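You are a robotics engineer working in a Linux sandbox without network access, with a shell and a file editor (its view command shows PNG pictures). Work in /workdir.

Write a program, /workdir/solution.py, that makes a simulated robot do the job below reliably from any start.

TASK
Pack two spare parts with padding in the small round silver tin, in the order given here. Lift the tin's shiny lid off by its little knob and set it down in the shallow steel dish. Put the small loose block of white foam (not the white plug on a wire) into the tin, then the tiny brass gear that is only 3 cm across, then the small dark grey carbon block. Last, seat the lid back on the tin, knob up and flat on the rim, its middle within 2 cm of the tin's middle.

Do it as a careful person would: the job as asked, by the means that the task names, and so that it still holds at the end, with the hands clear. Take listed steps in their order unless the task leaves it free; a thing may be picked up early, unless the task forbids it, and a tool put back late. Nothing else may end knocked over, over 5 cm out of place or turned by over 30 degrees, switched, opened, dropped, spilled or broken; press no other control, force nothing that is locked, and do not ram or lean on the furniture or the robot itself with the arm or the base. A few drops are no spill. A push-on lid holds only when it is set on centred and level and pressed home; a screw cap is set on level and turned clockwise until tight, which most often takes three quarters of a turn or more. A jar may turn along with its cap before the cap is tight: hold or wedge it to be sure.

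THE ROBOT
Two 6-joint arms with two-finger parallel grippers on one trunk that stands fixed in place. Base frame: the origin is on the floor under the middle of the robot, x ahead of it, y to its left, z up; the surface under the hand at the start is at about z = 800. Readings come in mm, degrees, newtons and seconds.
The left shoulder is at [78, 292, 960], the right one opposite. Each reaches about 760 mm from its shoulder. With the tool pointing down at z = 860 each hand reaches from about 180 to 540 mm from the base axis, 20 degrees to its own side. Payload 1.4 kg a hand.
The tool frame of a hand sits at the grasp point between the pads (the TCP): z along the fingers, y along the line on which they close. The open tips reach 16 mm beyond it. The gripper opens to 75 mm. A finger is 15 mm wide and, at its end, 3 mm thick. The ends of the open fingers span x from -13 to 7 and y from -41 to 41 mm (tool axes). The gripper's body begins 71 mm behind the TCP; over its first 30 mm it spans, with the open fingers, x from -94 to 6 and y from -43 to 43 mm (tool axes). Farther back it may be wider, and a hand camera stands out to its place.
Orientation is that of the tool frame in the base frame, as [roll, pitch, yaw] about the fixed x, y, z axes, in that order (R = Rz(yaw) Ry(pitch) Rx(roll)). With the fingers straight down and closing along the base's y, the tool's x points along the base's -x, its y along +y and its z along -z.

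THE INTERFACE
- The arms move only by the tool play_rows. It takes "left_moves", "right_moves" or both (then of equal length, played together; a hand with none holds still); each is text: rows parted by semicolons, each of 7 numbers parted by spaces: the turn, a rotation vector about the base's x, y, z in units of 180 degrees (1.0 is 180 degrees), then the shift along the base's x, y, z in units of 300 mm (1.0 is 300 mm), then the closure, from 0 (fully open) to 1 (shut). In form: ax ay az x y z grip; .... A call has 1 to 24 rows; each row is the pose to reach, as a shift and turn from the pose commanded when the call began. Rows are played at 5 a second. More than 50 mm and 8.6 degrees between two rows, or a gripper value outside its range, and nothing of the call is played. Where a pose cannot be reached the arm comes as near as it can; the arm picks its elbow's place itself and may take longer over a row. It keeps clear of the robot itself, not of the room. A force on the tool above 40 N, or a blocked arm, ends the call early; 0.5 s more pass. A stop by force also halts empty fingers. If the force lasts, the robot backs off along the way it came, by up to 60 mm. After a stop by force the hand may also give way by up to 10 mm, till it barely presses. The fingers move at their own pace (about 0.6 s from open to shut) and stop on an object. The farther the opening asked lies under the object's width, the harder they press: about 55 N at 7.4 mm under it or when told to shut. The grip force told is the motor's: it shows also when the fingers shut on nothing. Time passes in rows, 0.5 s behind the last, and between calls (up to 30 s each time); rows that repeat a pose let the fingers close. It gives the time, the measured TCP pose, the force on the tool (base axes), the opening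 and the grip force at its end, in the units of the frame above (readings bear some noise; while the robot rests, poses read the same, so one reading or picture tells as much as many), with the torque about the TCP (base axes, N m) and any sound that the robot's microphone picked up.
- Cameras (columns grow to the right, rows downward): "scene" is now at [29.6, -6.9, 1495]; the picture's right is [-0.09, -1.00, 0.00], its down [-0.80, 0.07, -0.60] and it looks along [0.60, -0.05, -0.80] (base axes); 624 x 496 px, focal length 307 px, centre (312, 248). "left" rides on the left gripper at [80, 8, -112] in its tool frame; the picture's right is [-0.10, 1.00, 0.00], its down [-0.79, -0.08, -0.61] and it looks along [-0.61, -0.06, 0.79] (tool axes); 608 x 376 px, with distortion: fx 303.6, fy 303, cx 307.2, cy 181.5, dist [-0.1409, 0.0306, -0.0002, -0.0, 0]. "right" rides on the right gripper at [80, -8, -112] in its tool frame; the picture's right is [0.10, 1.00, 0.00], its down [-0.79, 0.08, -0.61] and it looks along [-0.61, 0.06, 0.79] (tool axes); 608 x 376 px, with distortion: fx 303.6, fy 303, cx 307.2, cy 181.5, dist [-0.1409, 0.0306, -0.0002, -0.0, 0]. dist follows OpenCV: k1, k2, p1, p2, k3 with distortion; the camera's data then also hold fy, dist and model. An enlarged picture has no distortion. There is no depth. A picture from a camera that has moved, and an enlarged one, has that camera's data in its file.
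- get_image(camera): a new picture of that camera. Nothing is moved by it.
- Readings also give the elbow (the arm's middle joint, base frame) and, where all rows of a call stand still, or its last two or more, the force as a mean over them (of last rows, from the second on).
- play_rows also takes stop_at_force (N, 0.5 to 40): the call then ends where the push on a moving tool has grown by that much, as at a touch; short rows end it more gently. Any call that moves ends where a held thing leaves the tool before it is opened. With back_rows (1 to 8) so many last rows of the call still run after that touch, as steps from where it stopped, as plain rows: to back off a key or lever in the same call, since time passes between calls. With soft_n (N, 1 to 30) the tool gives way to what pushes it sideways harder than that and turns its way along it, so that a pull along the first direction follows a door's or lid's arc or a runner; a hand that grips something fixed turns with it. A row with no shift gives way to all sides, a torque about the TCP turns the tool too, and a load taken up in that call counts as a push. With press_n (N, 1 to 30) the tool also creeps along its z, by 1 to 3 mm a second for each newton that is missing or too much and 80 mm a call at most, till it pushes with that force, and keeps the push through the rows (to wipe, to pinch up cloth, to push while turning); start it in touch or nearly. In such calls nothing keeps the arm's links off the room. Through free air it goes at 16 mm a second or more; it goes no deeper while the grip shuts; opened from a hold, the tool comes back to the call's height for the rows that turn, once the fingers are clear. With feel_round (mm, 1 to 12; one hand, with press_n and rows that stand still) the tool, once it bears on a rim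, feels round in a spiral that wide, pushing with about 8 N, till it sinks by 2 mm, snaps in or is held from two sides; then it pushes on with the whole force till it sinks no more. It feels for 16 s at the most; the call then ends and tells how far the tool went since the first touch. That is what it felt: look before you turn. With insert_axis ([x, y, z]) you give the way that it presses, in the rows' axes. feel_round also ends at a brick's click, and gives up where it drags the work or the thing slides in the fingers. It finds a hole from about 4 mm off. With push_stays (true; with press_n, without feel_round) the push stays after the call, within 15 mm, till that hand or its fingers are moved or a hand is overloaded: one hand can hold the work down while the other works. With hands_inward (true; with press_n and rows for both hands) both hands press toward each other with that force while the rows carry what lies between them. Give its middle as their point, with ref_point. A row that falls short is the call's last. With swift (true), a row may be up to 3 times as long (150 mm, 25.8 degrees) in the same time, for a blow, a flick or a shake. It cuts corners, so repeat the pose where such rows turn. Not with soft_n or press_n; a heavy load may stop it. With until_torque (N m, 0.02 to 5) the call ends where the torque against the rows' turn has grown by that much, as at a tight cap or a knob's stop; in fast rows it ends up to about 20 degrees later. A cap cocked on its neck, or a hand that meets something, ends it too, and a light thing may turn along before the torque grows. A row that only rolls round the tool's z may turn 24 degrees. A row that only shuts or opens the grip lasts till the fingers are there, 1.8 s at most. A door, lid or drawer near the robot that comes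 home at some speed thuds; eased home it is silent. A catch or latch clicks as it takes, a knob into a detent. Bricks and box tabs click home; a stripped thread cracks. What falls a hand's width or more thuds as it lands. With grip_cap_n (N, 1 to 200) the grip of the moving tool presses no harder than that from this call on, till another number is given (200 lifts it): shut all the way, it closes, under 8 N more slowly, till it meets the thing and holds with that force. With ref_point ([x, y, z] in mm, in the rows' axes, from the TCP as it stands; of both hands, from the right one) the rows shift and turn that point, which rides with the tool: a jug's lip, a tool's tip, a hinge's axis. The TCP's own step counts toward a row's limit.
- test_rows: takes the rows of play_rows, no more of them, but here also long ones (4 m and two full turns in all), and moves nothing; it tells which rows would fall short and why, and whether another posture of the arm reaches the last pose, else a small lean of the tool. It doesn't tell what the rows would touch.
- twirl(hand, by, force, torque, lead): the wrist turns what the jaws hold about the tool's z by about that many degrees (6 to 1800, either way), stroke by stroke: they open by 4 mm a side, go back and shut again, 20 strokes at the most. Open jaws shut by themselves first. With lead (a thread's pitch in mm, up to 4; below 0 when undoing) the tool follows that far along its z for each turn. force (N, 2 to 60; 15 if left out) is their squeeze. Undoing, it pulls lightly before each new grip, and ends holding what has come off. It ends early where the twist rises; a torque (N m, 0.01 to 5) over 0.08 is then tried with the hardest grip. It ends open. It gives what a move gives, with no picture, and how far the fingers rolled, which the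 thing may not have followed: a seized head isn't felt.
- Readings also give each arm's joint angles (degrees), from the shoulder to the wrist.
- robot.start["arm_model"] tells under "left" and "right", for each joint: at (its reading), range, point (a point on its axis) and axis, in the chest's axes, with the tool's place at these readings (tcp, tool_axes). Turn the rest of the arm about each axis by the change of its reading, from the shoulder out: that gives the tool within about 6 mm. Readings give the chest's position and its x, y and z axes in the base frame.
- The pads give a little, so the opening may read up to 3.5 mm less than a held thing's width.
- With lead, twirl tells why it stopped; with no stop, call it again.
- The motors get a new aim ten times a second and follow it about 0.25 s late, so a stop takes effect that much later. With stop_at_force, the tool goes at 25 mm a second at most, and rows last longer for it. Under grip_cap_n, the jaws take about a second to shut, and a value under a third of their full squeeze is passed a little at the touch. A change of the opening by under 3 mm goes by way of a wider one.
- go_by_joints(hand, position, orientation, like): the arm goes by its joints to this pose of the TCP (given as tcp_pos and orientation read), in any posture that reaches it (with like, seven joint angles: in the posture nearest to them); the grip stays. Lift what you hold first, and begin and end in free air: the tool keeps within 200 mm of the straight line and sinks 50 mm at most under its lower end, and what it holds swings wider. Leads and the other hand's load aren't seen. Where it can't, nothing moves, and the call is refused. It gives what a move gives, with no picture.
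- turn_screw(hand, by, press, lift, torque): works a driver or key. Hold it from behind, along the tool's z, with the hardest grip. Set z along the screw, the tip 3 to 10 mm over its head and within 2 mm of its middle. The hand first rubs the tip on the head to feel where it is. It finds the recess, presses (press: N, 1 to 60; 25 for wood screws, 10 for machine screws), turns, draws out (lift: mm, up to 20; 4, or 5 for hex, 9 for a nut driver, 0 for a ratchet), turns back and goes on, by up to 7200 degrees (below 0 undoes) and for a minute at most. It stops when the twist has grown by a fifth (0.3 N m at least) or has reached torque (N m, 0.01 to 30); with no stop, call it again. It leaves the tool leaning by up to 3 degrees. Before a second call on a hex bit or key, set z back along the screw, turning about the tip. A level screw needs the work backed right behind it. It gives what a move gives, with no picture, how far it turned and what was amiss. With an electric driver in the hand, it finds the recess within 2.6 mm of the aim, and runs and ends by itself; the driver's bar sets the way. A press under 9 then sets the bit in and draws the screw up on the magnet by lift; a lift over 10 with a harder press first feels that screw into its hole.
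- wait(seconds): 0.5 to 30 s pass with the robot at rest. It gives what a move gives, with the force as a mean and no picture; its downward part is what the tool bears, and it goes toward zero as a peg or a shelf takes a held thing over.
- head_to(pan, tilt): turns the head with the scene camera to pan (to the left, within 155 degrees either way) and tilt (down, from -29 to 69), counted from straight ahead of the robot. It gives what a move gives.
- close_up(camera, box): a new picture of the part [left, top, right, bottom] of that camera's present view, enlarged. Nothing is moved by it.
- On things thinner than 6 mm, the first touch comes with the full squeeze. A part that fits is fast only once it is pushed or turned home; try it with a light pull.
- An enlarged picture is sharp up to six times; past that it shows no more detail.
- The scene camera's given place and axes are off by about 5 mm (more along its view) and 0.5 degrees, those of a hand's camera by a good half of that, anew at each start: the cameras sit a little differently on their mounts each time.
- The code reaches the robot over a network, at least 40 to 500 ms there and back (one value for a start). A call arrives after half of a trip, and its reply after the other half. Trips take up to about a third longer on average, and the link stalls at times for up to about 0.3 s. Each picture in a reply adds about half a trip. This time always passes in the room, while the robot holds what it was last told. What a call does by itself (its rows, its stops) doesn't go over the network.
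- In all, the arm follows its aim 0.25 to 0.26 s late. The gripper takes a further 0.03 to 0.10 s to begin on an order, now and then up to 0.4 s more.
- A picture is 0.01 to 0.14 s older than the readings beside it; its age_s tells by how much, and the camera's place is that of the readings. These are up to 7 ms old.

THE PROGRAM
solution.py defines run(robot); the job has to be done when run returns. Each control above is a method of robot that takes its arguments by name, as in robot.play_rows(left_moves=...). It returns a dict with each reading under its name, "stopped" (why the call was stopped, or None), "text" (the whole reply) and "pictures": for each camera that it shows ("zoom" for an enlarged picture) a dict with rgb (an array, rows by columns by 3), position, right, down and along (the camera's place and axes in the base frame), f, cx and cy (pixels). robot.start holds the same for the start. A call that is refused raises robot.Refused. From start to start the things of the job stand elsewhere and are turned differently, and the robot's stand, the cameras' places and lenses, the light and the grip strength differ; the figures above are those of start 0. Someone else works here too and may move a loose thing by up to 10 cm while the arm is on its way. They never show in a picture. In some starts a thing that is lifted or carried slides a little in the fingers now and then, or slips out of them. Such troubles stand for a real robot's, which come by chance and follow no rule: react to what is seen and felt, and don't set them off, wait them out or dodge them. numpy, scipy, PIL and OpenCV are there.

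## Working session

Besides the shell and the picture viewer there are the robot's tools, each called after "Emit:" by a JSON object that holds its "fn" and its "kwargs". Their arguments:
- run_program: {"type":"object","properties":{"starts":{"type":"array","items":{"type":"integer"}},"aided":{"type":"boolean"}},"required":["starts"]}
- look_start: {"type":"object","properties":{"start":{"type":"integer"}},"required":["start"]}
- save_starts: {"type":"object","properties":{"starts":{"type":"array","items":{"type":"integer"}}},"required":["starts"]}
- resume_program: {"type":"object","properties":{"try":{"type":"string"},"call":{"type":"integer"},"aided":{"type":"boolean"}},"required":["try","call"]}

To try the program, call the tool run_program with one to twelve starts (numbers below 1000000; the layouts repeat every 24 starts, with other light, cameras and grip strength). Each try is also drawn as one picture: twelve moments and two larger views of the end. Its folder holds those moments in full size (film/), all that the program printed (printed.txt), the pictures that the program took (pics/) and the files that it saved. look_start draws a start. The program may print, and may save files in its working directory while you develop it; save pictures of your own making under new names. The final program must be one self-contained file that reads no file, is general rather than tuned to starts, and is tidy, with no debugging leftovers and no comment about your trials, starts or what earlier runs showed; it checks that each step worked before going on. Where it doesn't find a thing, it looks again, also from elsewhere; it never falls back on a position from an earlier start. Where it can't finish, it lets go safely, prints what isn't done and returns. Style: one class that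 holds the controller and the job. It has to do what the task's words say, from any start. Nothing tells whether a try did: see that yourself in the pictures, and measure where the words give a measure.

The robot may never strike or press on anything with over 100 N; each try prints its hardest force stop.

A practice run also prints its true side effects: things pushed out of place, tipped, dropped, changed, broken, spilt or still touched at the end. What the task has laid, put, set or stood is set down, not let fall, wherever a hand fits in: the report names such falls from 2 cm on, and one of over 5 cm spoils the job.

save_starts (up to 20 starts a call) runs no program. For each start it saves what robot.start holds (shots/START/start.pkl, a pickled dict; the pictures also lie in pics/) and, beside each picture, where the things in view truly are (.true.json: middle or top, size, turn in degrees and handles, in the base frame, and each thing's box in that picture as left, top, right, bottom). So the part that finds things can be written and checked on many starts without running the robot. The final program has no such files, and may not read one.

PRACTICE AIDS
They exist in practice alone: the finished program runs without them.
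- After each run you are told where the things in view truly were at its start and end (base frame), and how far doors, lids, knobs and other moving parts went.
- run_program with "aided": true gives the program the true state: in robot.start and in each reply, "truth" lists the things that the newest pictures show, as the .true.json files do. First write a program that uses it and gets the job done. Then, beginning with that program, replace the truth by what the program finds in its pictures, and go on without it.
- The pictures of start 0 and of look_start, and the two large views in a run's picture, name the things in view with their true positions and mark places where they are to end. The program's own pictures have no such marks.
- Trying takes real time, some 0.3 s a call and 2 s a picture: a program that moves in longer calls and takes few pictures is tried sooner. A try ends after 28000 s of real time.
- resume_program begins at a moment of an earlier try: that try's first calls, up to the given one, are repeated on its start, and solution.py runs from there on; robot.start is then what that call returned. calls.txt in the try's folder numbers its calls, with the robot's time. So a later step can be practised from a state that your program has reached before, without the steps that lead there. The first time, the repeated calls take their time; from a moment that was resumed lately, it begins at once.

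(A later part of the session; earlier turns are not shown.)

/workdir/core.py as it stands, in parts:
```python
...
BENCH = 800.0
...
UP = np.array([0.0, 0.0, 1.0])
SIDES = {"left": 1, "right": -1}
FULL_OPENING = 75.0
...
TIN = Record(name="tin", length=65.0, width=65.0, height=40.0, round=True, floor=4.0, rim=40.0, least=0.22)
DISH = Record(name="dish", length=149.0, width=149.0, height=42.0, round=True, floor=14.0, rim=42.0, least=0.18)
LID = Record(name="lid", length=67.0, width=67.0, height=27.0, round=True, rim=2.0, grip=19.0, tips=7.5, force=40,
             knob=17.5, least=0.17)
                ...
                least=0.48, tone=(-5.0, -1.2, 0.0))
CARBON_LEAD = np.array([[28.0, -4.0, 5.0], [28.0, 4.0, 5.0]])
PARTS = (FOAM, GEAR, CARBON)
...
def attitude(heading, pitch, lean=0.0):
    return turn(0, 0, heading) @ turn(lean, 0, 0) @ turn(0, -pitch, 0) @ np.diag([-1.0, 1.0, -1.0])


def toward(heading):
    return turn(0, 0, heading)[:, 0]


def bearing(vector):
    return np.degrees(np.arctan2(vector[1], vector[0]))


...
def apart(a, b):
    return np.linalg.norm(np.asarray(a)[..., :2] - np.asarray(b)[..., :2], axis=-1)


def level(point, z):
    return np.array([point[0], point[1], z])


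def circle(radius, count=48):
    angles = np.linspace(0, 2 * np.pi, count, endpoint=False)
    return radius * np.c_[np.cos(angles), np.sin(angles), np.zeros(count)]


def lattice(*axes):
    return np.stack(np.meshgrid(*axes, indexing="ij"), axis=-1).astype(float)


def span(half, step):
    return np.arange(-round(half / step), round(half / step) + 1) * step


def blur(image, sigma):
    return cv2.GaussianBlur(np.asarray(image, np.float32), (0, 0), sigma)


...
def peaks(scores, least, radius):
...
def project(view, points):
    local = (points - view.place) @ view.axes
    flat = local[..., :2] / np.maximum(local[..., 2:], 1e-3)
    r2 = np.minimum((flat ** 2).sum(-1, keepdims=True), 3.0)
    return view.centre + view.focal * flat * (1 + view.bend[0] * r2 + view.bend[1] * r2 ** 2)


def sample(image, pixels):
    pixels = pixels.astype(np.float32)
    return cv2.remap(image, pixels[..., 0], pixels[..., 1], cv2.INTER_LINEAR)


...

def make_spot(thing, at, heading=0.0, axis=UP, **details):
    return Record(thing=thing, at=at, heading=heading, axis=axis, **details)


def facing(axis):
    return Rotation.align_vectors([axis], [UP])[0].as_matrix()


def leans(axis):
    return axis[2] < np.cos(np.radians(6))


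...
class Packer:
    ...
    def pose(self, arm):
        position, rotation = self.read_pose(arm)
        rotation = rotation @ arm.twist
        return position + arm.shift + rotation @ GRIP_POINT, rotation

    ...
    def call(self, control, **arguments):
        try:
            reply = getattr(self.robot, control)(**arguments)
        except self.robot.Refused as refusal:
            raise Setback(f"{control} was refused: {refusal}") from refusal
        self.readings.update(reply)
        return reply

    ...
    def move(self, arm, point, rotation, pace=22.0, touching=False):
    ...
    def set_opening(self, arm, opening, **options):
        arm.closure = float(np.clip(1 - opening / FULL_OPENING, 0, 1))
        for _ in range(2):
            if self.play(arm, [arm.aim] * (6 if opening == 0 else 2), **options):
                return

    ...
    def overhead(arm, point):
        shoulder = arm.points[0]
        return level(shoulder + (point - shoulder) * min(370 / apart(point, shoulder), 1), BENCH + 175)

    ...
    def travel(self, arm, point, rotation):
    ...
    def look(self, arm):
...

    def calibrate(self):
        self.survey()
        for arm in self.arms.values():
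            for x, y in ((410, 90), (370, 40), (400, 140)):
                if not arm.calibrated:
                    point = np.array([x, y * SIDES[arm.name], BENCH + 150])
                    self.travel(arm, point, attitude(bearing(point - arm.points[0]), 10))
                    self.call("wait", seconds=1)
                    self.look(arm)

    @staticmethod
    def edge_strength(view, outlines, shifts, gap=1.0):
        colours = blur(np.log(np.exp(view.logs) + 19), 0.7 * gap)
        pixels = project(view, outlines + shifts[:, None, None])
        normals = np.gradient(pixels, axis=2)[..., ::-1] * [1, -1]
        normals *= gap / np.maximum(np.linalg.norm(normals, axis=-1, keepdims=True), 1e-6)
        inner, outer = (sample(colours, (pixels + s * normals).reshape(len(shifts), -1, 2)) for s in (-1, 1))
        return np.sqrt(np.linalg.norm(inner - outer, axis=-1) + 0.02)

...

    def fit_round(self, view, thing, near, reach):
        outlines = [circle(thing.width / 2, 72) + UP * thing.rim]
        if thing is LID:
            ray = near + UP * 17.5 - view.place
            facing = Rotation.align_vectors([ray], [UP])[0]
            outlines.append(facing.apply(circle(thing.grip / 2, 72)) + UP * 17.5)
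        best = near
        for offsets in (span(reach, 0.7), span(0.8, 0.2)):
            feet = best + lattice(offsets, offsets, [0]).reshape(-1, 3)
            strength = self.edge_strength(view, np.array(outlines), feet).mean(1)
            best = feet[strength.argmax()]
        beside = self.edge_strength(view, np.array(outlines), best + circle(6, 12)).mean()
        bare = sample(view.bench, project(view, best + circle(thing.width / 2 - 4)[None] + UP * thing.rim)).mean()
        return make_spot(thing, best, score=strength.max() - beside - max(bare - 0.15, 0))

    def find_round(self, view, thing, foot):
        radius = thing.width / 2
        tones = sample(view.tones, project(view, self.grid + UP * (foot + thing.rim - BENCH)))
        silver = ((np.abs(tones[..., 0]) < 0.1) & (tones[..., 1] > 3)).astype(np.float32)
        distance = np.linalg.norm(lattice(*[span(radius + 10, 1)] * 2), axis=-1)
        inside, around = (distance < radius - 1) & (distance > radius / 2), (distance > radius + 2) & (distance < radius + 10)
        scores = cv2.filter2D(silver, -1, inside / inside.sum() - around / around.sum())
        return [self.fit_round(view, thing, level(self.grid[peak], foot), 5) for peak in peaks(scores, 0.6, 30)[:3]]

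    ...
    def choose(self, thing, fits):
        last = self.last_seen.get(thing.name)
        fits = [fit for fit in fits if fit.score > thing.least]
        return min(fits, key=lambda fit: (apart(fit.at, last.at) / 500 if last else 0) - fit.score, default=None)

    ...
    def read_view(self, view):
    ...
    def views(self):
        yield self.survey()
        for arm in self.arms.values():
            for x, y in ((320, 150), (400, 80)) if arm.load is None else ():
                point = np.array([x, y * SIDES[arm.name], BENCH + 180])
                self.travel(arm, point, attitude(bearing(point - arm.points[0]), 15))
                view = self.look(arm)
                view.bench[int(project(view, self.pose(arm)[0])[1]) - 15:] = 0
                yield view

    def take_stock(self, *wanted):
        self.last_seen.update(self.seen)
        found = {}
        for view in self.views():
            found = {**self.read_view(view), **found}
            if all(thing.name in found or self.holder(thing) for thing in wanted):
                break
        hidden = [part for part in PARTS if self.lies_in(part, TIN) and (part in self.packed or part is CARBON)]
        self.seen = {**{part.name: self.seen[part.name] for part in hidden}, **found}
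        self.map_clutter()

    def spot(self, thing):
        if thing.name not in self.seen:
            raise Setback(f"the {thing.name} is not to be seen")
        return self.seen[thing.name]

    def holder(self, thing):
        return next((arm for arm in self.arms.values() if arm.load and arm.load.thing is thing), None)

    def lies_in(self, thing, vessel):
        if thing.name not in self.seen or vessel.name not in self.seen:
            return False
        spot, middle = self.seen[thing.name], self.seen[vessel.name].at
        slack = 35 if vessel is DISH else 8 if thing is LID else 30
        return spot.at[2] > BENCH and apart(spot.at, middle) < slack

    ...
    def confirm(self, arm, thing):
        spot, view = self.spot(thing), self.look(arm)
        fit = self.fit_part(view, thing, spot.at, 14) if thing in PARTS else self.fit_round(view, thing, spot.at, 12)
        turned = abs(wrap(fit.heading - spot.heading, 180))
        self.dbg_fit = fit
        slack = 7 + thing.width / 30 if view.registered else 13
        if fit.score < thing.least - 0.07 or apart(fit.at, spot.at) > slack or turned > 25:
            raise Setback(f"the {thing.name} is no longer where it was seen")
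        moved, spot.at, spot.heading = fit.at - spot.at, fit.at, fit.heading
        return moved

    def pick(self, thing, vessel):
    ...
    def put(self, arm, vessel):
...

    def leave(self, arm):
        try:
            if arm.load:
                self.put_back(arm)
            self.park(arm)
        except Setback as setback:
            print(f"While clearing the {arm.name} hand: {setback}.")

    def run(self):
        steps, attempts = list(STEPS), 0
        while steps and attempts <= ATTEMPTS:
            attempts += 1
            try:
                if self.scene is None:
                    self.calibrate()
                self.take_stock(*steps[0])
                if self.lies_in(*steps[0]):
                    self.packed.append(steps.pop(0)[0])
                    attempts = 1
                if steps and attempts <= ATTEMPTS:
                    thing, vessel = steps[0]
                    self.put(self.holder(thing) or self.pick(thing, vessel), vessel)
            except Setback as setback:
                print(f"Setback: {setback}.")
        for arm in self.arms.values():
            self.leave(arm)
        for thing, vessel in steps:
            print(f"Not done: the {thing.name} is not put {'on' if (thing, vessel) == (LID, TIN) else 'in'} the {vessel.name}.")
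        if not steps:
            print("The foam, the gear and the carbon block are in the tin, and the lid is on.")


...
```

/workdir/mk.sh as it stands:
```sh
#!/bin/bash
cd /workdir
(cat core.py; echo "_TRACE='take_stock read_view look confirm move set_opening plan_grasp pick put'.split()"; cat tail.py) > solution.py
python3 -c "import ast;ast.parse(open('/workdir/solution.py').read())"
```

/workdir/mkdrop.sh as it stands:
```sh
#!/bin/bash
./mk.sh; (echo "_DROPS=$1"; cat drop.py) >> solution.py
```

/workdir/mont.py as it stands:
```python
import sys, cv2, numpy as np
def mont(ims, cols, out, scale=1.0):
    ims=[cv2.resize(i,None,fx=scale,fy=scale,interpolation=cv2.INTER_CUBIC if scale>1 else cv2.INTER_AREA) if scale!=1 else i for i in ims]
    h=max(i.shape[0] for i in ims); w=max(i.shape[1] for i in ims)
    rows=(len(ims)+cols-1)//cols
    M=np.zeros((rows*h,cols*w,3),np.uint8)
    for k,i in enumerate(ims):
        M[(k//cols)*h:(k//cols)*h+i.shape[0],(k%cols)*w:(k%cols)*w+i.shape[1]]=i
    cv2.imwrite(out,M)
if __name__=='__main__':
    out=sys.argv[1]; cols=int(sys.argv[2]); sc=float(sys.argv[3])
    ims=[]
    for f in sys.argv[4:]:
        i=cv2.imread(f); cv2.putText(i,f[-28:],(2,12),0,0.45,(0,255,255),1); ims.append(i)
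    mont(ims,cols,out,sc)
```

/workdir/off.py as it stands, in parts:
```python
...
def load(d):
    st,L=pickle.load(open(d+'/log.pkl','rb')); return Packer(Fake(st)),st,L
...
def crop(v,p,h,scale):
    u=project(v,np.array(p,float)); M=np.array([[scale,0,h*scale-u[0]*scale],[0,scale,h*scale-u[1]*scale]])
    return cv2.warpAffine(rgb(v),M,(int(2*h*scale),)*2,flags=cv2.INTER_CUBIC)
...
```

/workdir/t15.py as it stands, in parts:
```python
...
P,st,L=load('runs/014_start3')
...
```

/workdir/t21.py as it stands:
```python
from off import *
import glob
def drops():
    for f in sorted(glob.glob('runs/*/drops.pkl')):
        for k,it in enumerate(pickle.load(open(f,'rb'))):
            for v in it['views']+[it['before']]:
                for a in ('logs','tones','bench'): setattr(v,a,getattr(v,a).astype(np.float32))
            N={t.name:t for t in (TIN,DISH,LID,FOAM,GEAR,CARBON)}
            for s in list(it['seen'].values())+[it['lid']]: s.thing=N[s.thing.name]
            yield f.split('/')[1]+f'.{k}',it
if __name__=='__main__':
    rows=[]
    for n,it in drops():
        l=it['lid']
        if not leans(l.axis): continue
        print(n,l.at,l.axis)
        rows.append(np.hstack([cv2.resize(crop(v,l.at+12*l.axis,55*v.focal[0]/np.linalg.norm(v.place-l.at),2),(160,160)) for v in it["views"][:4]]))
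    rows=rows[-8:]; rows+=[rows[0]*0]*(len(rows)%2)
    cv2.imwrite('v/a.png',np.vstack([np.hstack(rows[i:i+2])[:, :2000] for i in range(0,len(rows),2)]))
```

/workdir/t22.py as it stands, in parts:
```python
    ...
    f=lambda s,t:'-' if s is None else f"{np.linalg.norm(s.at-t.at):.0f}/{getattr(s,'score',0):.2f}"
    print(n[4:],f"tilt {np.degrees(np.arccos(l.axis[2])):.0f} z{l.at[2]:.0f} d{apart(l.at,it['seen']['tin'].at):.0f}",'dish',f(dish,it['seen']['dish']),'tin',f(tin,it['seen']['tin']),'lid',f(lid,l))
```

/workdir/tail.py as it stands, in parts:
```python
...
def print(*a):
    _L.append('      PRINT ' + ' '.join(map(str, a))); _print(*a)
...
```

```bash
cd /workdir && python3 - <<'E'
from t21 import *
D=[(n,dict(views=it['views'][:3]+it['views'][3:5],lid=it['lid'],seen=it['seen'])) for n,it in drops()]
pickle.dump(D,open('drops_all.pkl','wb'))
E
cat > t23.py <<'E'
from off import *
import time
D=pickle.load(open('drops_all.pkl','rb')); P=Packer.__new__(Packer)
KNOB=20.5
def lid_match(views,knobs,axes,gap):
    side=np.cross(axes,[0.31,0.95,0.0]); side/=np.linalg.norm(side,axis=1,keepdims=True)
    frames=np.stack([side,np.cross(axes,side),axes],axis=1)
    rims=(circle(LID.width/2)+UP*(LID.rim-KNOB))@frames
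    return np.mean([P.edge_strength(v,rims[:,None],knobs,gap).mean(1) for v in views],axis=0)
def knobness(v,near):
    size=v.focal[0]/np.linalg.norm(v.place-near)
    g=blur(np.log(np.exp(v.logs)+19).mean(2),0.8*size)
    e=cv2.cornerMinEigenVal(g,int(12*size)|1,3)
    return blur(np.maximum(e*size**2,0)**0.25,1.5*size)
def search(views,near):
    pts=level(near,BENCH)+lattice(span(110,2),span(110,2),np.arange(10,70,2.0))
    maps=[knobness(v,near) for v in views]
    tex=lambda p:np.mean([sample(m,project(v,p)) for v,m in zip(views,maps)],axis=0)
    vol=tex(pts.reshape(111,-1,3)).reshape(pts.shape[:3])
    best=vol.max(2); zi=vol.argmax(2)
    knobs=[pts[p][zi[p]] for p in peaks(best,0,5)[:12]]
    rng=np.random.default_rng(0); out=[]
    dirs=rng.normal(size=(1500,3)); dirs/=np.linalg.norm(dirs,axis=1,keepdims=True); dirs=dirs[dirs[:,2]>-0.1]
    for k0 in knobs:
        k=k0; ax=dirs; ks=np.tile(k,(len(ax),1))
        for spread,gap in ((3,3),(2.5,2),(1.5,1.5),(1,1),(0.5,1),(0,1)):
            s=lid_match(views,ks,ax,gap)+2*tex(ks[None])[0]; i=np.argsort(-s)[:10]
            top=s[i[0]],ks[i[0]],ax[i[0]]
            ks=np.repeat(ks[i],60,0)+rng.normal(size=(600,3))*spread*.7; ax=np.repeat(ax[i],60,0)+rng.normal(size=(600,3))*spread/35; ax/=np.linalg.norm(ax,axis=1,keepdims=True)
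        out.append(top+(tex(k0[None,None])[0,0],k0))
    return out
for n,it in D:
    l=it['lid']; t=time.time(); tin,dish=it['seen']['tin'].at,it['seen']['dish'].at
    out=search(it['views'][:3],tin+55*toward(bearing(dish-tin))); true=l.at+KNOB*l.axis
    rank=[i for i,o in enumerate(out) if np.linalg.norm(o[4]-true)<9]
    out.sort(key=lambda o:-o[0]); o=out[0]; other=[q[0] for q in out if np.linalg.norm(q[1]-true)>10]
    print(n[9:],f"tilt {np.degrees(np.arccos(l.axis[2])):.0f}",'rank',rank,'err',(o[1]-true).round(),f"ang {np.degrees(np.arccos(min(o[2]@l.axis,1))):.0f} s {o[0]:.2f} tex {o[3]:.2f} other {max(other):.2f} {time.time()-t:.0f}s")
E
python3 t23.py
```

```text
10.0 tilt 0 rank [0] err [-1.  0.  2.] ang 1 s 1.53 tex 0.41 other 1.26 5s
10.1 tilt 0 rank [0] err [-1.  0.  2.] ang 2 s 1.45 tex 0.38 other 1.23 5s
10.2 tilt 3 rank [] err [-2.  1.  2.] ang 7 s 1.53 tex 0.37 other 1.32 4s
10.3 tilt 44 rank [0] err [-4.  1.  1.] ang 12 s 1.60 tex 0.46 other 1.31 5s
10.4 tilt 44 rank [] err [-4.  1. -1.] ang 10 s 1.59 tex 0.44 other 1.35 5s
10.5 tilt 3 rank [3] err [-1.  0.  1.] ang 2 s 1.47 tex 0.38 other 1.45 5s
10.6 tilt 3 rank [] err [-2.  0.  2.] ang 7 s 1.51 tex 0.39 other 1.42 4s
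69.0 tilt 0 rank [0, 3] err [-1.  0.  2.] ang 1 s 1.61 tex 0.43 other 1.39 4s
69.1 tilt 0 rank [] err [-160.  -75.  -13.] ang 69 s 1.81 tex 0.40 other 1.81 5s
12.0 tilt 25 rank [] err [ 13.  -4. -17.] ang 3 s 1.48 tex 0.43 other 1.48 5s
12.1 tilt 0 rank [0] err [ 2.  0. -2.] ang 1 s 1.49 tex 0.40 other 1.39 6s
12.2 tilt 0 rank [1] err [ 1. -0. -2.] ang 5 s 1.54 tex 0.41 other 1.41 6s
12.3 tilt 0 rank [1] err [-0.  0. -0.] ang 5 s 1.55 tex 0.42 other 1.36 5s
12.4 tilt 84 rank [1] err [ 110. -110.   30.] ang 93 s 1.39 tex 0.43 other 1.39 6s
12.5 tilt 2 rank [] err [-2.  3.  2.] ang 7 s 1.48 tex 0.39 other 1.48 6s
12.6 tilt 2 rank [6] err [-1.  1.  1.] ang 2 s 1.57 tex 0.40 other 1.44 5s
12.7 tilt 55 rank [0] err [-3.  2. -2.] ang 4 s 1.65 tex 0.48 other 1.36 6s
65.0 tilt 38 rank [0] err [-2.  1. -6.] ang 10 s 1.75 tex 0.46 other 1.45 6s
65.1 tilt 34 rank [] err [-6. -5. -7.] ang 8 s 1.66 tex 0.45 other 1.66 5s
65.2 tilt 62 rank [4] err [ 101. -124.   23.] ang 66 s 1.38 tex 0.42 other 1.38 6s
65.3 tilt 0 rank [0] err [-0.  1. -1.] ang 1 s 1.59 tex 0.43 other 1.38 7s
65.4 tilt 3 rank [] err [-2.  2.  0.] ang 5 s 1.49 tex 0.40 other 1.47 5s
65.5 tilt 2 rank [5] err [-1.  1. -1.] ang 1 s 1.65 tex 0.41 other 1.48 6s
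65.6 tilt 2 rank [] err [-3. -0.  2.] ang 1 s 1.59 tex 0.43 other 1.51 6s
```

```bash
cd /workdir && cat > t23.py <<'E'
from off import *
import time
D=pickle.load(open('drops_all.pkl','rb')); P=Packer.__new__(Packer)
KNOB=20.5; A,B,C=map(float,sys.argv[1:4])
def lid_match(views,knobs,axes,gap,dish):
    side=np.cross(axes,[0.31,0.95,0.0]); side/=np.linalg.norm(side,axis=1,keepdims=True)
    frames=np.stack([side,np.cross(axes,side),axes],axis=1)
    rims=(np.array([circle(LID.width/2),circle(LID.width/2+3+gap)])+UP*(LID.rim-KNOB))[None]@frames[:,None]
    e=np.mean([P.edge_strength(v,rims,knobs,gap).reshape(len(knobs),2,-1).mean(2) for v in views],axis=0)
    foot=knobs-KNOB*axes; slope=np.linalg.norm(axes[:,:2],axis=1)
    low=foot[:,2]-slope*LID.width/2
    ground=np.where(apart(foot,dish)<66,BENCH+DISH.floor,BENCH)
    off=np.minimum(np.abs(low-ground),np.abs(foot[:,2]-BENCH-TIN.rim)+slope*30)
    return e[:,0]-A*e[:,1]-B*np.maximum(off-1-2*gap,0)
def knobness(v,near):
    size=v.focal[0]/np.linalg.norm(v.place-near)
    g=blur(np.log(np.exp(v.logs)+19).mean(2),0.8*size)
    e=np.maximum(cv2.cornerMinEigenVal(g,int(11*size)|1,3)*size**2,0)**0.25
    return blur(e,2*size)-0.7*blur(e,12*size)
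def search(views,near,dish):
    pts=level(near,BENCH)+lattice(span(110,2),span(110,2),np.arange(10,70,2.0))
    maps=[knobness(v,near) for v in views]
    tex=lambda p:np.mean([sample(m,project(v,p)) for v,m in zip(views,maps)],axis=0)
    vol=tex(pts.reshape(111,-1,3)).reshape(pts.shape[:3])
    best=vol.max(2); zi=vol.argmax(2)
    knobs=[pts[p][zi[p]] for p in peaks(best,0,4)[:12]]
    rng=np.random.default_rng(0); out=[]
    dirs=rng.normal(size=(1500,3)); dirs/=np.linalg.norm(dirs,axis=1,keepdims=True); dirs=dirs[dirs[:,2]>-0.1]
    for k0 in knobs:
        k=k0; ax=dirs; ks=np.tile(k,(len(ax),1))
        for spread,gap in ((4,3),(3,2),(2,1.5),(1,1),(0.5,1),(0,1)):
            s=lid_match(views,ks,ax,gap,dish)+C*tex(ks[None])[0]; i=np.argsort(-s)[:10]
            top=s[i[0]],ks[i[0]],ax[i[0]]
            ks=np.repeat(ks[i],40,0)+rng.normal(size=(400,3))*spread*.7; ax=np.repeat(ax[i],40,0)+rng.normal(size=(400,3))*spread/35; ax/=np.linalg.norm(ax,axis=1,keepdims=True)
        out.append(top+(tex(top[1][None,None])[0,0],k0))
    return out
for n,it in D:
    l=it['lid']; t=time.time(); tin,dish=it['seen']['tin'].at,it['seen']['dish'].at
    out=search(it['views'][:3],tin+55*toward(bearing(dish-tin)),dish); true=l.at+KNOB*l.axis
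    rank=[i for i,o in enumerate(out) if np.linalg.norm(o[4]-true)<9]
    out.sort(key=lambda o:-o[0]); o=out[0]; other=[q[0] for q in out if np.linalg.norm(q[1]-true)>10]
    print(n[9:],f"t{np.degrees(np.arccos(l.axis[2])):.0f}",rank,(o[1]-true).round().astype(int).tolist(),f"a{np.degrees(np.arccos(min(o[2]@l.axis,1))):.0f} s{o[0]:.2f} k{o[3]:.2f} o{max(other):.2f}".replace('0.','.'))
E
(python3 t23.py 0.5 0.01 1 > a.txt & python3 t23.py 1 0.01 1 > b.txt; wait); paste a.txt b.txt | sed 's/, /,/g'
```

```text
10.0 t0 [1] [-1,0,2] a3 s.83 k.12 o.51	10.0 t0 [1] [-1,0,1] a3 s.64 k.12 o.34
10.1 t0 [0,1] [-1,1,3] a1 s.75 k.14 o.57	10.1 t0 [0,1] [-2,0,3] a2 s.58 k.14 o.39
10.2 t3 [] [-1,1,1] a6 s.85 k.13 o.53	10.2 t3 [] [-2,1,2] a7 s.69 k.13 o.38
10.3 t44 [0] [-3,-3,0] a13 s.65 k.24 o.50	10.3 t44 [0] [-2,-7,2] a29 s.41 k.25 o.32
10.4 t44 [0] [1,-6,0] a8 s.64 k.26 o.52	10.4 t44 [0] [3,-8,1] a82 s.37 k.24 o.35
10.5 t3 [] [-47,4,-3] a3 s.84 k.11 o.84	10.5 t3 [] [-47,4,-3] a2 s.71 k.11 o.71
10.6 t3 [7] [-1,0,0] a8 s.82 k.13 o.72	10.6 t3 [7] [-1,1,1] a8 s.67 k.13 o.62
69.0 t0 [] [-2,0,2] a1 s.88 k.13 o.53	69.0 t0 [] [-1,0,2] a1 s.70 k.13 o.35
69.1 t0 [1,5] [-1,-1,2] a2 s.73 k.15 o.62	69.1 t0 [1,5] [-1,-1,1] a2 s.53 k.15 o.46
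12.0 t25 [] [1,-3,-8] a10 s.60 k.21 o.49	12.0 t25 [] [10,-3,-12] a13 s.35 k.24 o.35
12.1 t0 [0] [-1,1,1] a2 s.75 k.15 o.52	12.1 t0 [0] [0,1,0] a2 s.55 k.15 o.30
12.2 t0 [3,4] [-1,0,0] a1 s.82 k.15 o.53	12.2 t0 [3,4] [-1,0,0] a2 s.67 k.15 o.33
12.3 t0 [3] [-1,0,0] a1 s.80 k.13 o.52	12.3 t0 [3] [-1,0,0] a1 s.62 k.12 o.35
12.4 t84 [0] [2,-1,4] a57 s.49 k.23 o.46	12.4 t84 [0] [3,-2,4] a56 s.34 k.23 o.29
12.5 t2 [] [0,0,-1] a6 s.86 k.14 o.59	12.5 t2 [] [-1,1,0] a7 s.71 k.14 o.42
12.6 t2 [6] [-1,1,1] a1 s.87 k.14 o.57	12.6 t2 [6] [-1,1,1] a2 s.72 k.14 o.39
12.7 t55 [0] [-4,2,-1] a4 s.67 k.26 o.50	12.7 t55 [0] [-2,1,-1] a7 s.41 k.25 o.29
65.0 t38 [1] [0,1,-8] a10 s.76 k.23 o.57	65.0 t38 [1] [-3,1,-6] a12 s.46 k.23 o.36
65.1 t34 [0] [-2,0,-6] a9 s.74 k.20 o.51	65.1 t34 [0] [-4,-1,-3] a11 s.45 k.21 o.32
65.2 t62 [4] [-44,0,16] a63 s.64 k.01 o.64	65.2 t62 [4] [0,1,-2] a11 s.47 k.19 o.39
65.3 t0 [2] [0,1,-1] a2 s.85 k.13 o.52	65.3 t0 [2] [-1,1,0] a3 s.67 k.13 o.35
65.4 t3 [] [-1,1,-1] a5 s.86 k.16 o.60	65.4 t3 [] [0,1,-1] a5 s.68 k.16 o.40
65.5 t2 [6] [-1,1,-1] a1 s.93 k.16 o.61	65.5 t2 [6] [-1,0,0] a1 s.76 k.15 o.42
65.6 t2 [] [0,1,-1] a2 s.88 k.15 o.59	65.6 t2 [] [-1,1,-1] a3 s.71 k.15 o.41
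```

```bash
cd /workdir && cat > t24.py <<'E'
from off import *
D=dict(pickle.load(open('drops_all.pkl','rb')))
rows=[]
for n in ('018_start65.0','018_start12.0','018_start12.4'):
    it=D[n]; l=it['lid']; F=facing(l.axis); row=[]
    for v in it['views'][:5]:
        c=l.at+12*l.axis; h=42*v.focal[0]/np.linalg.norm(v.place-l.at); sc=128/h
        im=cv2.resize(crop(v,c,h,sc),(256,256)); im=(255*(im/255)**0.7).astype(np.uint8); u0=project(v,c)
        pts=np.r_[circle(33.5,24)+UP*2,circle(9.5,8)+UP*22]@F.T+l.at
        for u in project(v,pts): cv2.circle(im,tuple(int(x) for x in ((u-u0)*sc+128).round()),1,(0,0,255),-1)
        row.append(im)
    rows.append(np.hstack(row))
cv2.imwrite('v/a.png',np.vstack(rows))
E
python3 t24.py
```

```text
(no output)
```

View /workdir/v/a.png

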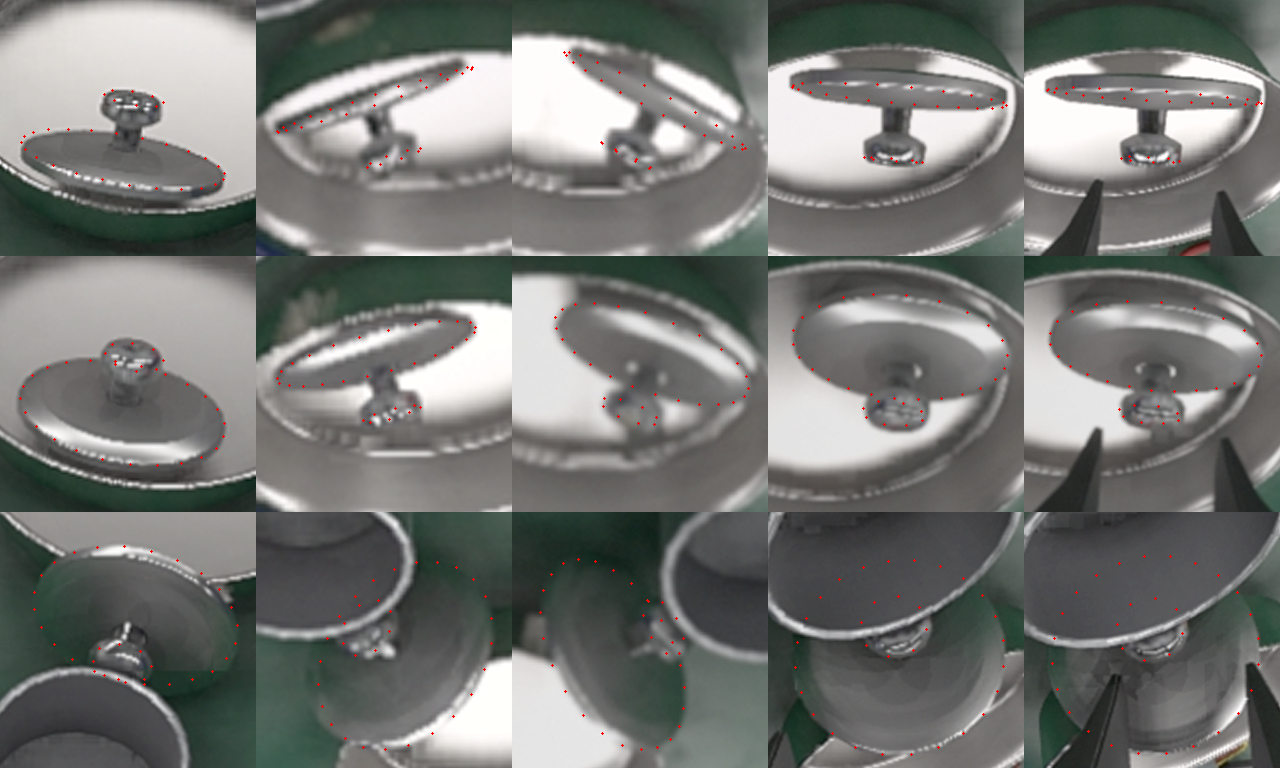

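```bash
cd /workdir && python3 - <<'E'
s=open('t23.py').read()
a=s.index("    rims=(");b=s.index("    foot=")
s=s[:a]+'''    e=0
    for v in views:
        outs=[]
        for radius,half,z in ((33.7,2.5,2.5),(10,5.5,KNOB)):
            for grow in (0,2.5+gap):
                radii=np.array([radius,radius,half])+grow
                ray=np.einsum('nab,nb->na',frames,knobs+(z-KNOB)*axes-v.place)/radii
                u=np.cross(ray,UP); w=np.cross(ray,u)
                basis=np.stack([u,w],1); basis/=np.linalg.norm(basis,axis=2,keepdims=True)
                outs.append((circle(1,36)[:,:2]@basis*radii+UP*(z-KNOB))@frames)
        e=e+P.edge_strength(v,np.stack(outs,1),knobs,gap).reshape(len(knobs),4,-1).mean(2)/len(views)
    e=(e[:,:2]+e[:,2:]*K)/(1+K)
'''+s[b:]
s=s.replace("KNOB=20.5; A,B,C=map(float,sys.argv[1:4])","KNOB=21.5; A,B,C,K=map(float,sys.argv[1:5])")
open('t23.py','w').write(s)
E
time (python3 t23.py 0.5 0.01 1 0.7 > a.txt & python3 t23.py 0.3 0.01 2 0.7 > b.txt; wait); paste a.txt b.txt | sed 's/, /,/g'
```

```text
10.0 t0 [1] [-1,0,1] a3 s.76 k.13 o.51	10.0 t0 [1] [-1,0,1] a2 s.96 k.13 o.78
10.1 t0 [0,1] [-1,1,2] a2 s.71 k.13 o.50	10.1 t0 [0,1] [0,1,1] a2 s.92 k.14 o.75
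10.2 t3 [] [-1,1,0] a6 s.75 k.13 o.52	10.2 t3 [] [-1,1,1] a7 s.94 k.13 o.85
10.3 t44 [0] [-1,0,2] a4 s.71 k.18 o.53	10.3 t44 [0] [-3,-4,-3] a9 s.95 k.24 o.82
10.4 t44 [0] [-1,0,0] a4 s.72 k.19 o.52	10.4 t44 [0] [0,1,-1] a4 s.98 k.19 o.83
10.5 t3 [] [-1,0,1] a8 s.72 k.13 o.62	10.5 t3 [] [-27,-21,-23] a59 s.96 k.32 o.96
10.6 t3 [7] [-1,1,-1] a9 s.74 k.13 o.56	10.6 t3 [7] [-1,1,-1] a9 s.93 k.13 o.93
69.0 t0 [3] [-1,1,1] a1 s.81 k.13 o.50	69.0 t0 [3] [-1,1,1] a1 s1.01 k.13 o.81
69.1 t0 [1,5] [-1,-1,1] a1 s.72 k.14 o.56	69.1 t0 [1,5] [-1,-1,1] a1 s.95 k.14 o.83
12.0 t25 [] [7,0,-9] a11 s.52 k.21 o.52	12.0 t25 [] [9,-2,-14] a5 s.83 k.24 o.83
12.1 t0 [0] [-1,1,1] a1 s.69 k.15 o.54	12.1 t0 [0] [1,1,-1] a1 s.92 k.15 o.80
12.2 t0 [3,4] [-1,0,0] a1 s.77 k.14 o.51	12.2 t0 [3,4] [0,0,-1] a1 s.98 k.15 o.81
12.3 t0 [3] [-1,1,0] a1 s.73 k.12 o.52	12.3 t0 [3] [-1,1,0] a1 s.93 k.12 o.82
12.4 t84 [0] [6,0,1] a118 s.53 k.24 o.50	12.4 t84 [0] [6,1,1] a117 s.84 k.24 o.80
12.5 t2 [] [-1,1,0] a6 s.75 k.13 o.57	12.5 t2 [] [15,-33,-22] a71 s.96 k.33 o.96
12.6 t2 [6] [-1,1,1] a2 s.75 k.14 o.56	12.6 t2 [6] [-2,1,0] a3 s.96 k.13 o.94
12.7 t55 [0] [-5,4,-3] a64 s.53 k.25 o.53	12.7 t55 [0] [-5,4,-2] a64 s.86 k.25 o.80
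65.0 t38 [1] [-2,0,-2] a3 s.81 k.21 o.59	65.0 t38 [1] [-4,1,-4] a10 s1.03 k.23 o.92
65.1 t34 [0] [-3,1,-1] a4 s.75 k.18 o.53	65.1 t34 [0] [-3,0,-4] a9 s.99 k.20 o.83
65.2 t62 [4] [-2,0,-1] a4 s.60 k.18 o.52	65.2 t62 [4] [14,-34,3] a85 s.87 k.28 o.87
65.3 t0 [2] [-1,1,-1] a1 s.76 k.12 o.53	65.3 t0 [2] [-1,1,-1] a2 s.96 k.12 o.79
65.4 t3 [] [-1,1,-1] a5 s.75 k.15 o.56	65.4 t3 [] [-1,1,-1] a4 s.98 k.15 o.91
65.5 t2 [6] [-3,1,-1] a2 s.79 k.15 o.57	65.5 t2 [6] [-2,1,-1] a2 s1.01 k.16 o.93
65.6 t2 [] [-2,1,-1] a1 s.79 k.14 o.56	65.6 t2 [] [-2,1,-1] a2 s.99 k.14 o.95
real	5m28.894s
user	9m58.238s
sys	0m21.875s
```

```bash
cd /workdir && python3 - <<'E'
s=open('core.py').read()
def rep(a,b,n=1):
    global s
    assert s.count(a)==n,(s.count(a),a)
    s=s.replace(a,b)
rep('''def make_spot(''','''def resting_poses(tin, dish):
    """Rows of x, y, level and tilt (x, y) for a lid that lies flat or leans on the wall of the tin or the dish."""
    places = (tin + dish) / 2 + lattice(span(140, 4), span(140, 4), [0]).reshape(-1, 3)
    in_dish, poses = apart(places, dish) < 66, []
    places[:, 2] += DISH.floor * in_dish
    for middle, radius, sign in ((tin, TIN.width / 2 + 14, 1), (dish, DISH.width / 2 - 4, 1 - 2 * in_dish)):
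        distance = apart(places, middle)
        outward = (places - middle)[:, :2] * (sign / np.maximum(distance, 1))[:, None]
        poses += [np.c_[places, tilt * outward][np.abs(distance - radius) < 8 + radius / 3] for tilt in range(15, 90, 10)]
    on_rims = places[(apart(places, tin) < 65) | (apart(places, dish) < 100)] * [1, 1, 0] + UP * (BENCH + TIN.rim)
    return np.concatenate(poses + [np.pad(np.r_[places, on_rims], ((0, 0), (0, 2)))])


def make_spot(''')
rep('''    def find_round(self, view, thing, foot):''','''    def rate_lid_poses(self, views, poses, gap):
        frames = Rotation.from_rotvec(np.cross(UP, np.pad(poses[:, 3:], ((0, 0), (0, 1)))), degrees=True).as_matrix()
        axes, scores = frames[:, :, 2], 0
        feet = poses[:, :3] + UP * LID.width / 2 * apart(axes, 0 * UP)[:, None]
        for view, (radii, height, weight), margin in product(views, LID_SHAPE, (0, 2.5 + gap)):
            middles, radii = feet + height * axes, np.array(radii) + margin
            ray = np.einsum("nab,na->nb", frames, middles - view.place) / radii
            plane = np.stack([np.cross(ray, UP), np.cross(ray, np.cross(ray, UP))], axis=1)
            plane /= np.linalg.norm(plane, axis=2, keepdims=True)
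            outlines = circle(1, 32)[:, :2] @ plane * radii @ frames.transpose(0, 2, 1)
            scores += weight * (-_A if margin else 1) * self.edge_strength(view, outlines[:, None], middles, gap).mean(1)
        return scores / len(views), feet, axes

    def fit_fallen_lid(self, views, tin, dish):
        poses, scatter = resting_poses(tin.at, dish.at), np.random.default_rng(0)
        for gap, kept, spread in ((3, 400, 2.0), (2, 200, 1.5), (1.5, 100, 1.0), (1, 50, 0.5), (1, 1, 0)):
            poses = poses[apart(poses, tin.at) > 7]
            scores, feet, axes = self.rate_lid_poses(views, poses, gap)
            best = np.argsort(-scores)[:kept]
            poses = np.repeat(poses[best], 25, axis=0)
            poses += scatter.normal(size=poses.shape) * spread * [1, 1, 0.4, 2.5, 2.5]
        foot, axis = feet[best[0]], axes[best[0]]
        self.dbg_other = scores[np.linalg.norm(feet - foot, axis=1) > 8].max(initial=0)
        return make_spot(LID, foot, axis=axis if leans(axis) else UP, score=scores.max())

    def find_round(self, view, thing, foot):''')
rep("CARBON_LEAD =","LID_SHAPE = (((33.7, 33.7, 2.5), 2.5, 0.6), ((10.0, 10.0, 5.5), 21.5, 0.4))\n_A = 0.5\nCARBON_LEAD =")
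rep("np.radians(6))","np.radians(12))")
open('core.py','w').write(s)
E
cat > t25.py <<'E'
from off import *
import time
D=pickle.load(open('drops_all.pkl','rb')); P=Packer.__new__(Packer); core._A=float(sys.argv[1])
for n,it in D:
    l=it['lid']; t=time.time()
    if not leans(l.axis) and n[9:] not in ('10.5','12.5','10.0','69.1','10.6'): continue
    o=P.fit_fallen_lid(it['views'][:3],it['seen']['tin'],it['seen']['dish'])
    print(n[9:],f"t{np.degrees(np.arccos(l.axis[2])):.0f}",(o.at+21.5*(o.axis-l.axis)-l.at).round().astype(int).tolist(),f"a{np.degrees(np.arccos(min(o.axis@l.axis,1))):.0f} s{o.score:.2f} o{P.dbg_other:.2f} {time.time()-t:.0f}s".replace('0.','.'))
E
time (python3 t25.py 0.5 > a.txt & python3 t25.py 0.8 > b.txt; wait); paste a.txt b.txt | sed 's/, /,/g'
```

```text
10.0 t0 [0,0,1] a0 s.64 o.00 8s	10.0 t0 [0,0,1] a0 s.53 o.00 8s
10.3 t44 [0,0,1] a4 s.54 o.00 8s	10.3 t44 [0,0,1] a5 s.43 o.00 8s
10.4 t44 [-1,1,0] a4 s.53 o.00 8s	10.4 t44 [-1,1,0] a4 s.43 o.00 10s
10.5 t3 [1,0,1] a3 s.60 o.00 9s	10.5 t3 [0,0,1] a3 s.50 o.00 9s
10.6 t3 [0,0,0] a3 s.61 o.00 8s	10.6 t3 [0,1,1] a3 s.51 o.00 8s
69.1 t0 [-1,0,1] a0 s.58 o.00 8s	69.1 t0 [-1,0,1] a0 s.45 o.00 7s
12.0 t25 [0,0,0] a1 s.53 o.00 7s	12.0 t25 [0,1,0] a2 s.41 o.00 7s
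12.4 t84 [-1,1,1] a3 s.40 o.00 7s	12.4 t84 [-1,1,1] a3 s.30 o.00 8s
12.5 t2 [0,0,0] a2 s.62 o.00 6s	12.5 t2 [0,1,0] a2 s.52 o.00 7s
12.7 t55 [0,-1,-2] a6 s.39 o.37 8s	12.7 t55 [7,3,-1] a17 s.27 o.26 8s
65.0 t38 [-3,1,0] a4 s.60 o.00 7s	65.0 t38 [-3,1,0] a4 s.47 o.00 7s
65.1 t34 [-4,1,0] a4 s.58 o.00 9s	65.1 t34 [-3,1,0] a4 s.46 o.36 9s
65.2 t62 [-3,0,0] a3 s.43 o.00 9s	65.2 t62 [-3,0,0] a3 s.32 o.00 8s
real	1m47.549s
user	3m6.793s
sys	0m22.096s
```

```bash
cd /workdir && python3 - <<'E'
s=open('core.py').read()
def rep(a,b,n=1):
    global s
    assert s.count(a)==n,(s.count(a),a)
    s=s.replace(a,b)
rep("_A = 0.5\n",""); rep("-_A if margin","-0.5 if margin")
a=s.index("    def fit_round(");b=s.index("    def rate_lid_poses")
s=s[:a]+'''    def fit_round(self, view, thing, near, reach):
        outlines, best = [circle(thing.width / 2, 72) + UP * thing.rim], near
        if thing is LID:
            outlines.append(circle(LID.grip / 2, 72) @ facing(near + UP * LID.knob - view.place).T + UP * LID.knob)
        for offsets in (span(reach, 0.7), span(0.8, 0.2)):
            feet = best + lattice(offsets, offsets, [0]).reshape(-1, 3)
            bare = sample(view.bench, project(view, feet[:, None] + circle(thing.width / 2 - 4) + UP * thing.rim)).mean(1)
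            strength = self.edge_strength(view, np.array(outlines), feet).mean(1) - np.maximum(bare - 0.12, 0)
            best = feet[strength.argmax()]
        beside = self.edge_strength(view, np.array(outlines), best + circle(6, 12)).mean()
        return make_spot(thing, best, score=strength.max() - beside)

'''+s[b:]
rep('''            found = {**self.read_view(view), **found}
''','''            found = {**self.read_view(view), **found}
            if view is self.scene and LID in wanted and not self.holder(LID) and LID.name not in found:
                found.update(self.find_fallen_lid(found.get(TIN.name), found.get(DISH.name)))
''')
rep('''    def take_stock(''','''    def find_fallen_lid(self, tin, dish):
        if tin is None or dish is None:
            return {}
        views, between = [self.scene], tin.at + 55 * toward(bearing(dish.at - tin.at))
        for arm in self.arms.values():
            self.set_opening(arm, FULL_OPENING)
            views.append(self.look_from(arm, self.overhead(arm, between) - UP * 25))
        lid = self.choose(LID, [self.fit_fallen_lid(views, tin, dish)])
        return {LID.name: lid} if lid else {}

    def take_stock(''')
rep("score=scores.max())\n\n    def find_round","score=scores.max() / 2)\n\n    def find_round")
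rep('''    def calibrate(self):''','''    def look_from(self, arm, point):
        self.travel(arm, point, attitude(bearing(point - arm.points[0]), 15))
        self.call("wait", seconds=1)
        return self.look(arm)

    def calibrate(self):''')
rep('''                    point = np.array([x, y * SIDES[arm.name], BENCH + 150])
                    self.travel(arm, point, attitude(bearing(point - arm.points[0]), 10))
                    self.call("wait", seconds=1)
                    self.look(arm)
''','''                    self.look_from(arm, np.array([x, y * SIDES[arm.name], BENCH + 150]))
''')
rep('''                point = np.array([x, y * SIDES[arm.name], BENCH + 180])
                self.travel(arm, point, attitude(bearing(point - arm.points[0]), 15))
                view = self.look(arm)
''','''                view = self.look_from(arm, np.array([x, y * SIDES[arm.name], BENCH + 180]))
''')
rep("return spot.at[2] > BENCH and apart(spot.at, middle) < slack","return spot.at[2] > BENCH and apart(spot.at, middle) < slack and not leans(spot.axis)")
rep('''        spot, view = self.spot(thing), self.look(arm)
''','''        spot, view = self.spot(thing), self.look(arm)
        if leans(spot.axis):
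            return np.zeros(3)
''')
rep('''    def leave(self, arm):''','''    def carry(self, thing, vessel):
        arm = self.holder(thing)
        if arm.load.leaning if arm else leans(self.spot(thing).axis):
            vessel = DISH
        self.put(arm or self.pick(thing, vessel), vessel)

    def leave(self, arm):''')
rep('''                    thing, vessel = steps[0]
                    self.put(self.holder(thing) or self.pick(thing, vessel), vessel)
''','''                    self.carry(*steps[0])
''')
open('core.py','w').write(s)
E
cat > t18.py <<'E'
from off import *
V=pickle.load(open('confirm_views.pkl','rb')); P=Packer.__new__(Packer)
N={t.name:t for t in (TIN,DISH,LID)}
rng=np.random.default_rng(0)
for name,th in N.items():
    pos=[];neg=[];dd=[]
    for d,key,v,at in V:
        if key[0]!=name or (d.endswith('012_start18') and th is DISH): continue
        f=P.fit_round(v,th,at,12); pos.append(f.score); dd.append(apart(f.at,at))
        for k in range(8):
            a2=at+toward(rng.uniform(0,360))*rng.uniform(25,80); f=P.fit_round(v,th,a2,12)
            if apart(f.at,a2)<7+th.width/30: neg.append((f.score,apart(a2,at),bool(key[2]==814)))
    print(name,len(pos),'pos',np.sort(pos)[:6],np.median(pos).round(2),'d',np.sort(dd)[-3:],'\n neg',np.array(sorted(neg)[-5:]).round(2).tolist())
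E
cat > t26.py <<'E'
from off import *
D=pickle.load(open('drops_all.pkl','rb')); P=Packer.__new__(Packer); rp=core.resting_poses; o=[]
for n,it in D[::3]:
    l=it['lid']
    def far(t,d):
        p=rp(t,d); return p[apart(p,l.at)>60]
    core.resting_poses=far
    o.append(round(float(P.fit_fallen_lid(it['views'][:3],it['seen']['tin'],it['seen']['dish']).score),3))
print(o)
E
python3 t18.py & python3 t26.py; wait
```

```text
[0.164, 0.189, 0.156, 0.17, 0.153, 0.157, 0.179, 0.18]
tin 40 pos [0.26 0.28 0.32 0.32 0.33 0.33] 0.44 d [1.5  2.53 3.  ] 
 neg [[-0.0, 64.66, 0.0], [0.05, 35.96, 0.0], [0.1, 70.23, 0.0], [0.11, 42.19, 0.0], [0.13, 35.17, 0.0]]
dish 12 pos [0.14 0.15 0.16 0.21 0.21 0.22] 0.22 d [2.13 6.   6.77] 
 neg [[0.06, 46.92, 0.0], [0.06, 40.08, 0.0], [0.06, 37.11, 0.0], [0.06, 36.67, 0.0], [0.08, 68.75, 0.0]]
lid 23 pos [0.16 0.16 0.18 0.18 0.2  0.21] 0.22 d [1.8  1.84 2.11] 
 neg [[0.13, 38.42, 1.0], [0.14, 76.47, 1.0], [0.15, 58.72, 1.0], [0.15, 35.3, 1.0], [0.15, 29.69, 1.0]]
```

```bash
cd /workdir && python3 - <<'E'
s=open('core.py').read()
def rep(a,b,n=1):
    global s
    assert s.count(a)==n,(s.count(a),a)
    s=s.replace(a,b)
rep("score=scores.max() / 2)","score=scores.max())")
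rep('''        lid = self.choose(LID, [self.fit_fallen_lid(views, tin, dish)])
        return {LID.name: lid} if lid else {}
''','''        lid = self.fit_fallen_lid(views, tin, dish)
        return {LID.name: lid} if lid.score > 0.36 else {}
''')
rep('''        self.dbg_other = scores[np.linalg.norm(feet - foot, axis=1) > 8].max(initial=0)
''','')
open('core.py','w').write(s)
E
sed -i "s/read_view look/read_view fit_fallen_lid look/" mk.sh
cat > drop.py <<'E'

def run(robot):
    global STEPS
    P = Packer(robot)
    def truth(name): return next((t for t in P.readings['truth'] if t['name'] == name), {'centre': None, 'tilt': None})
    pr = print
    def quiet(*a):
        if not a[0].startswith('The foam'): pr(*a)
    globals()['print'] = quiet
    try:
        P.calibrate(); P.take_stock(LID, DISH)
        for k, (d, side) in enumerate(_DROPS):
            tin, dish = P.seen['tin'].at, P.seen['dish'].at
            try:
                arm = P.pick(LID, DISH); p, R = P.pose(arm); way = bearing(dish - tin)
                P.move(arm, level(tin + d * toward(way) + side * toward(way + 90), p[2]), R, 12)
                arm.load = None; P.set_opening(arm, 45)
            except Setback as e: print(str(e))
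            t = truth('plug'); o = f"drop {d},{side}: {t['centre']} t{t['tilt']}"
            STEPS = (((LID, DISH),), ((LID, TIN),))[k % 2]; t0 = P.readings['time']
            P.run(); t = truth('plug')
            print(o + f" -> {t['centre']} t{t['tilt']} tin {truth('dross tin')['centre']} {P.readings['time'] - t0:.0f}s")
    except Exception:
        print(_tb.format_exc()[-300:])
    open('log.txt', 'w').write('\n'.join(str(l) for l in _L) + '\n'); _pk.dump((robot.start, _LOG), open('log.pkl', 'wb'))
E
./mkdrop.sh "[(92,0),(66,4),(38,5),(52,-4),(78,-5),(20,0),(45,25),(100,10)]"
```

```text
(no output)
```

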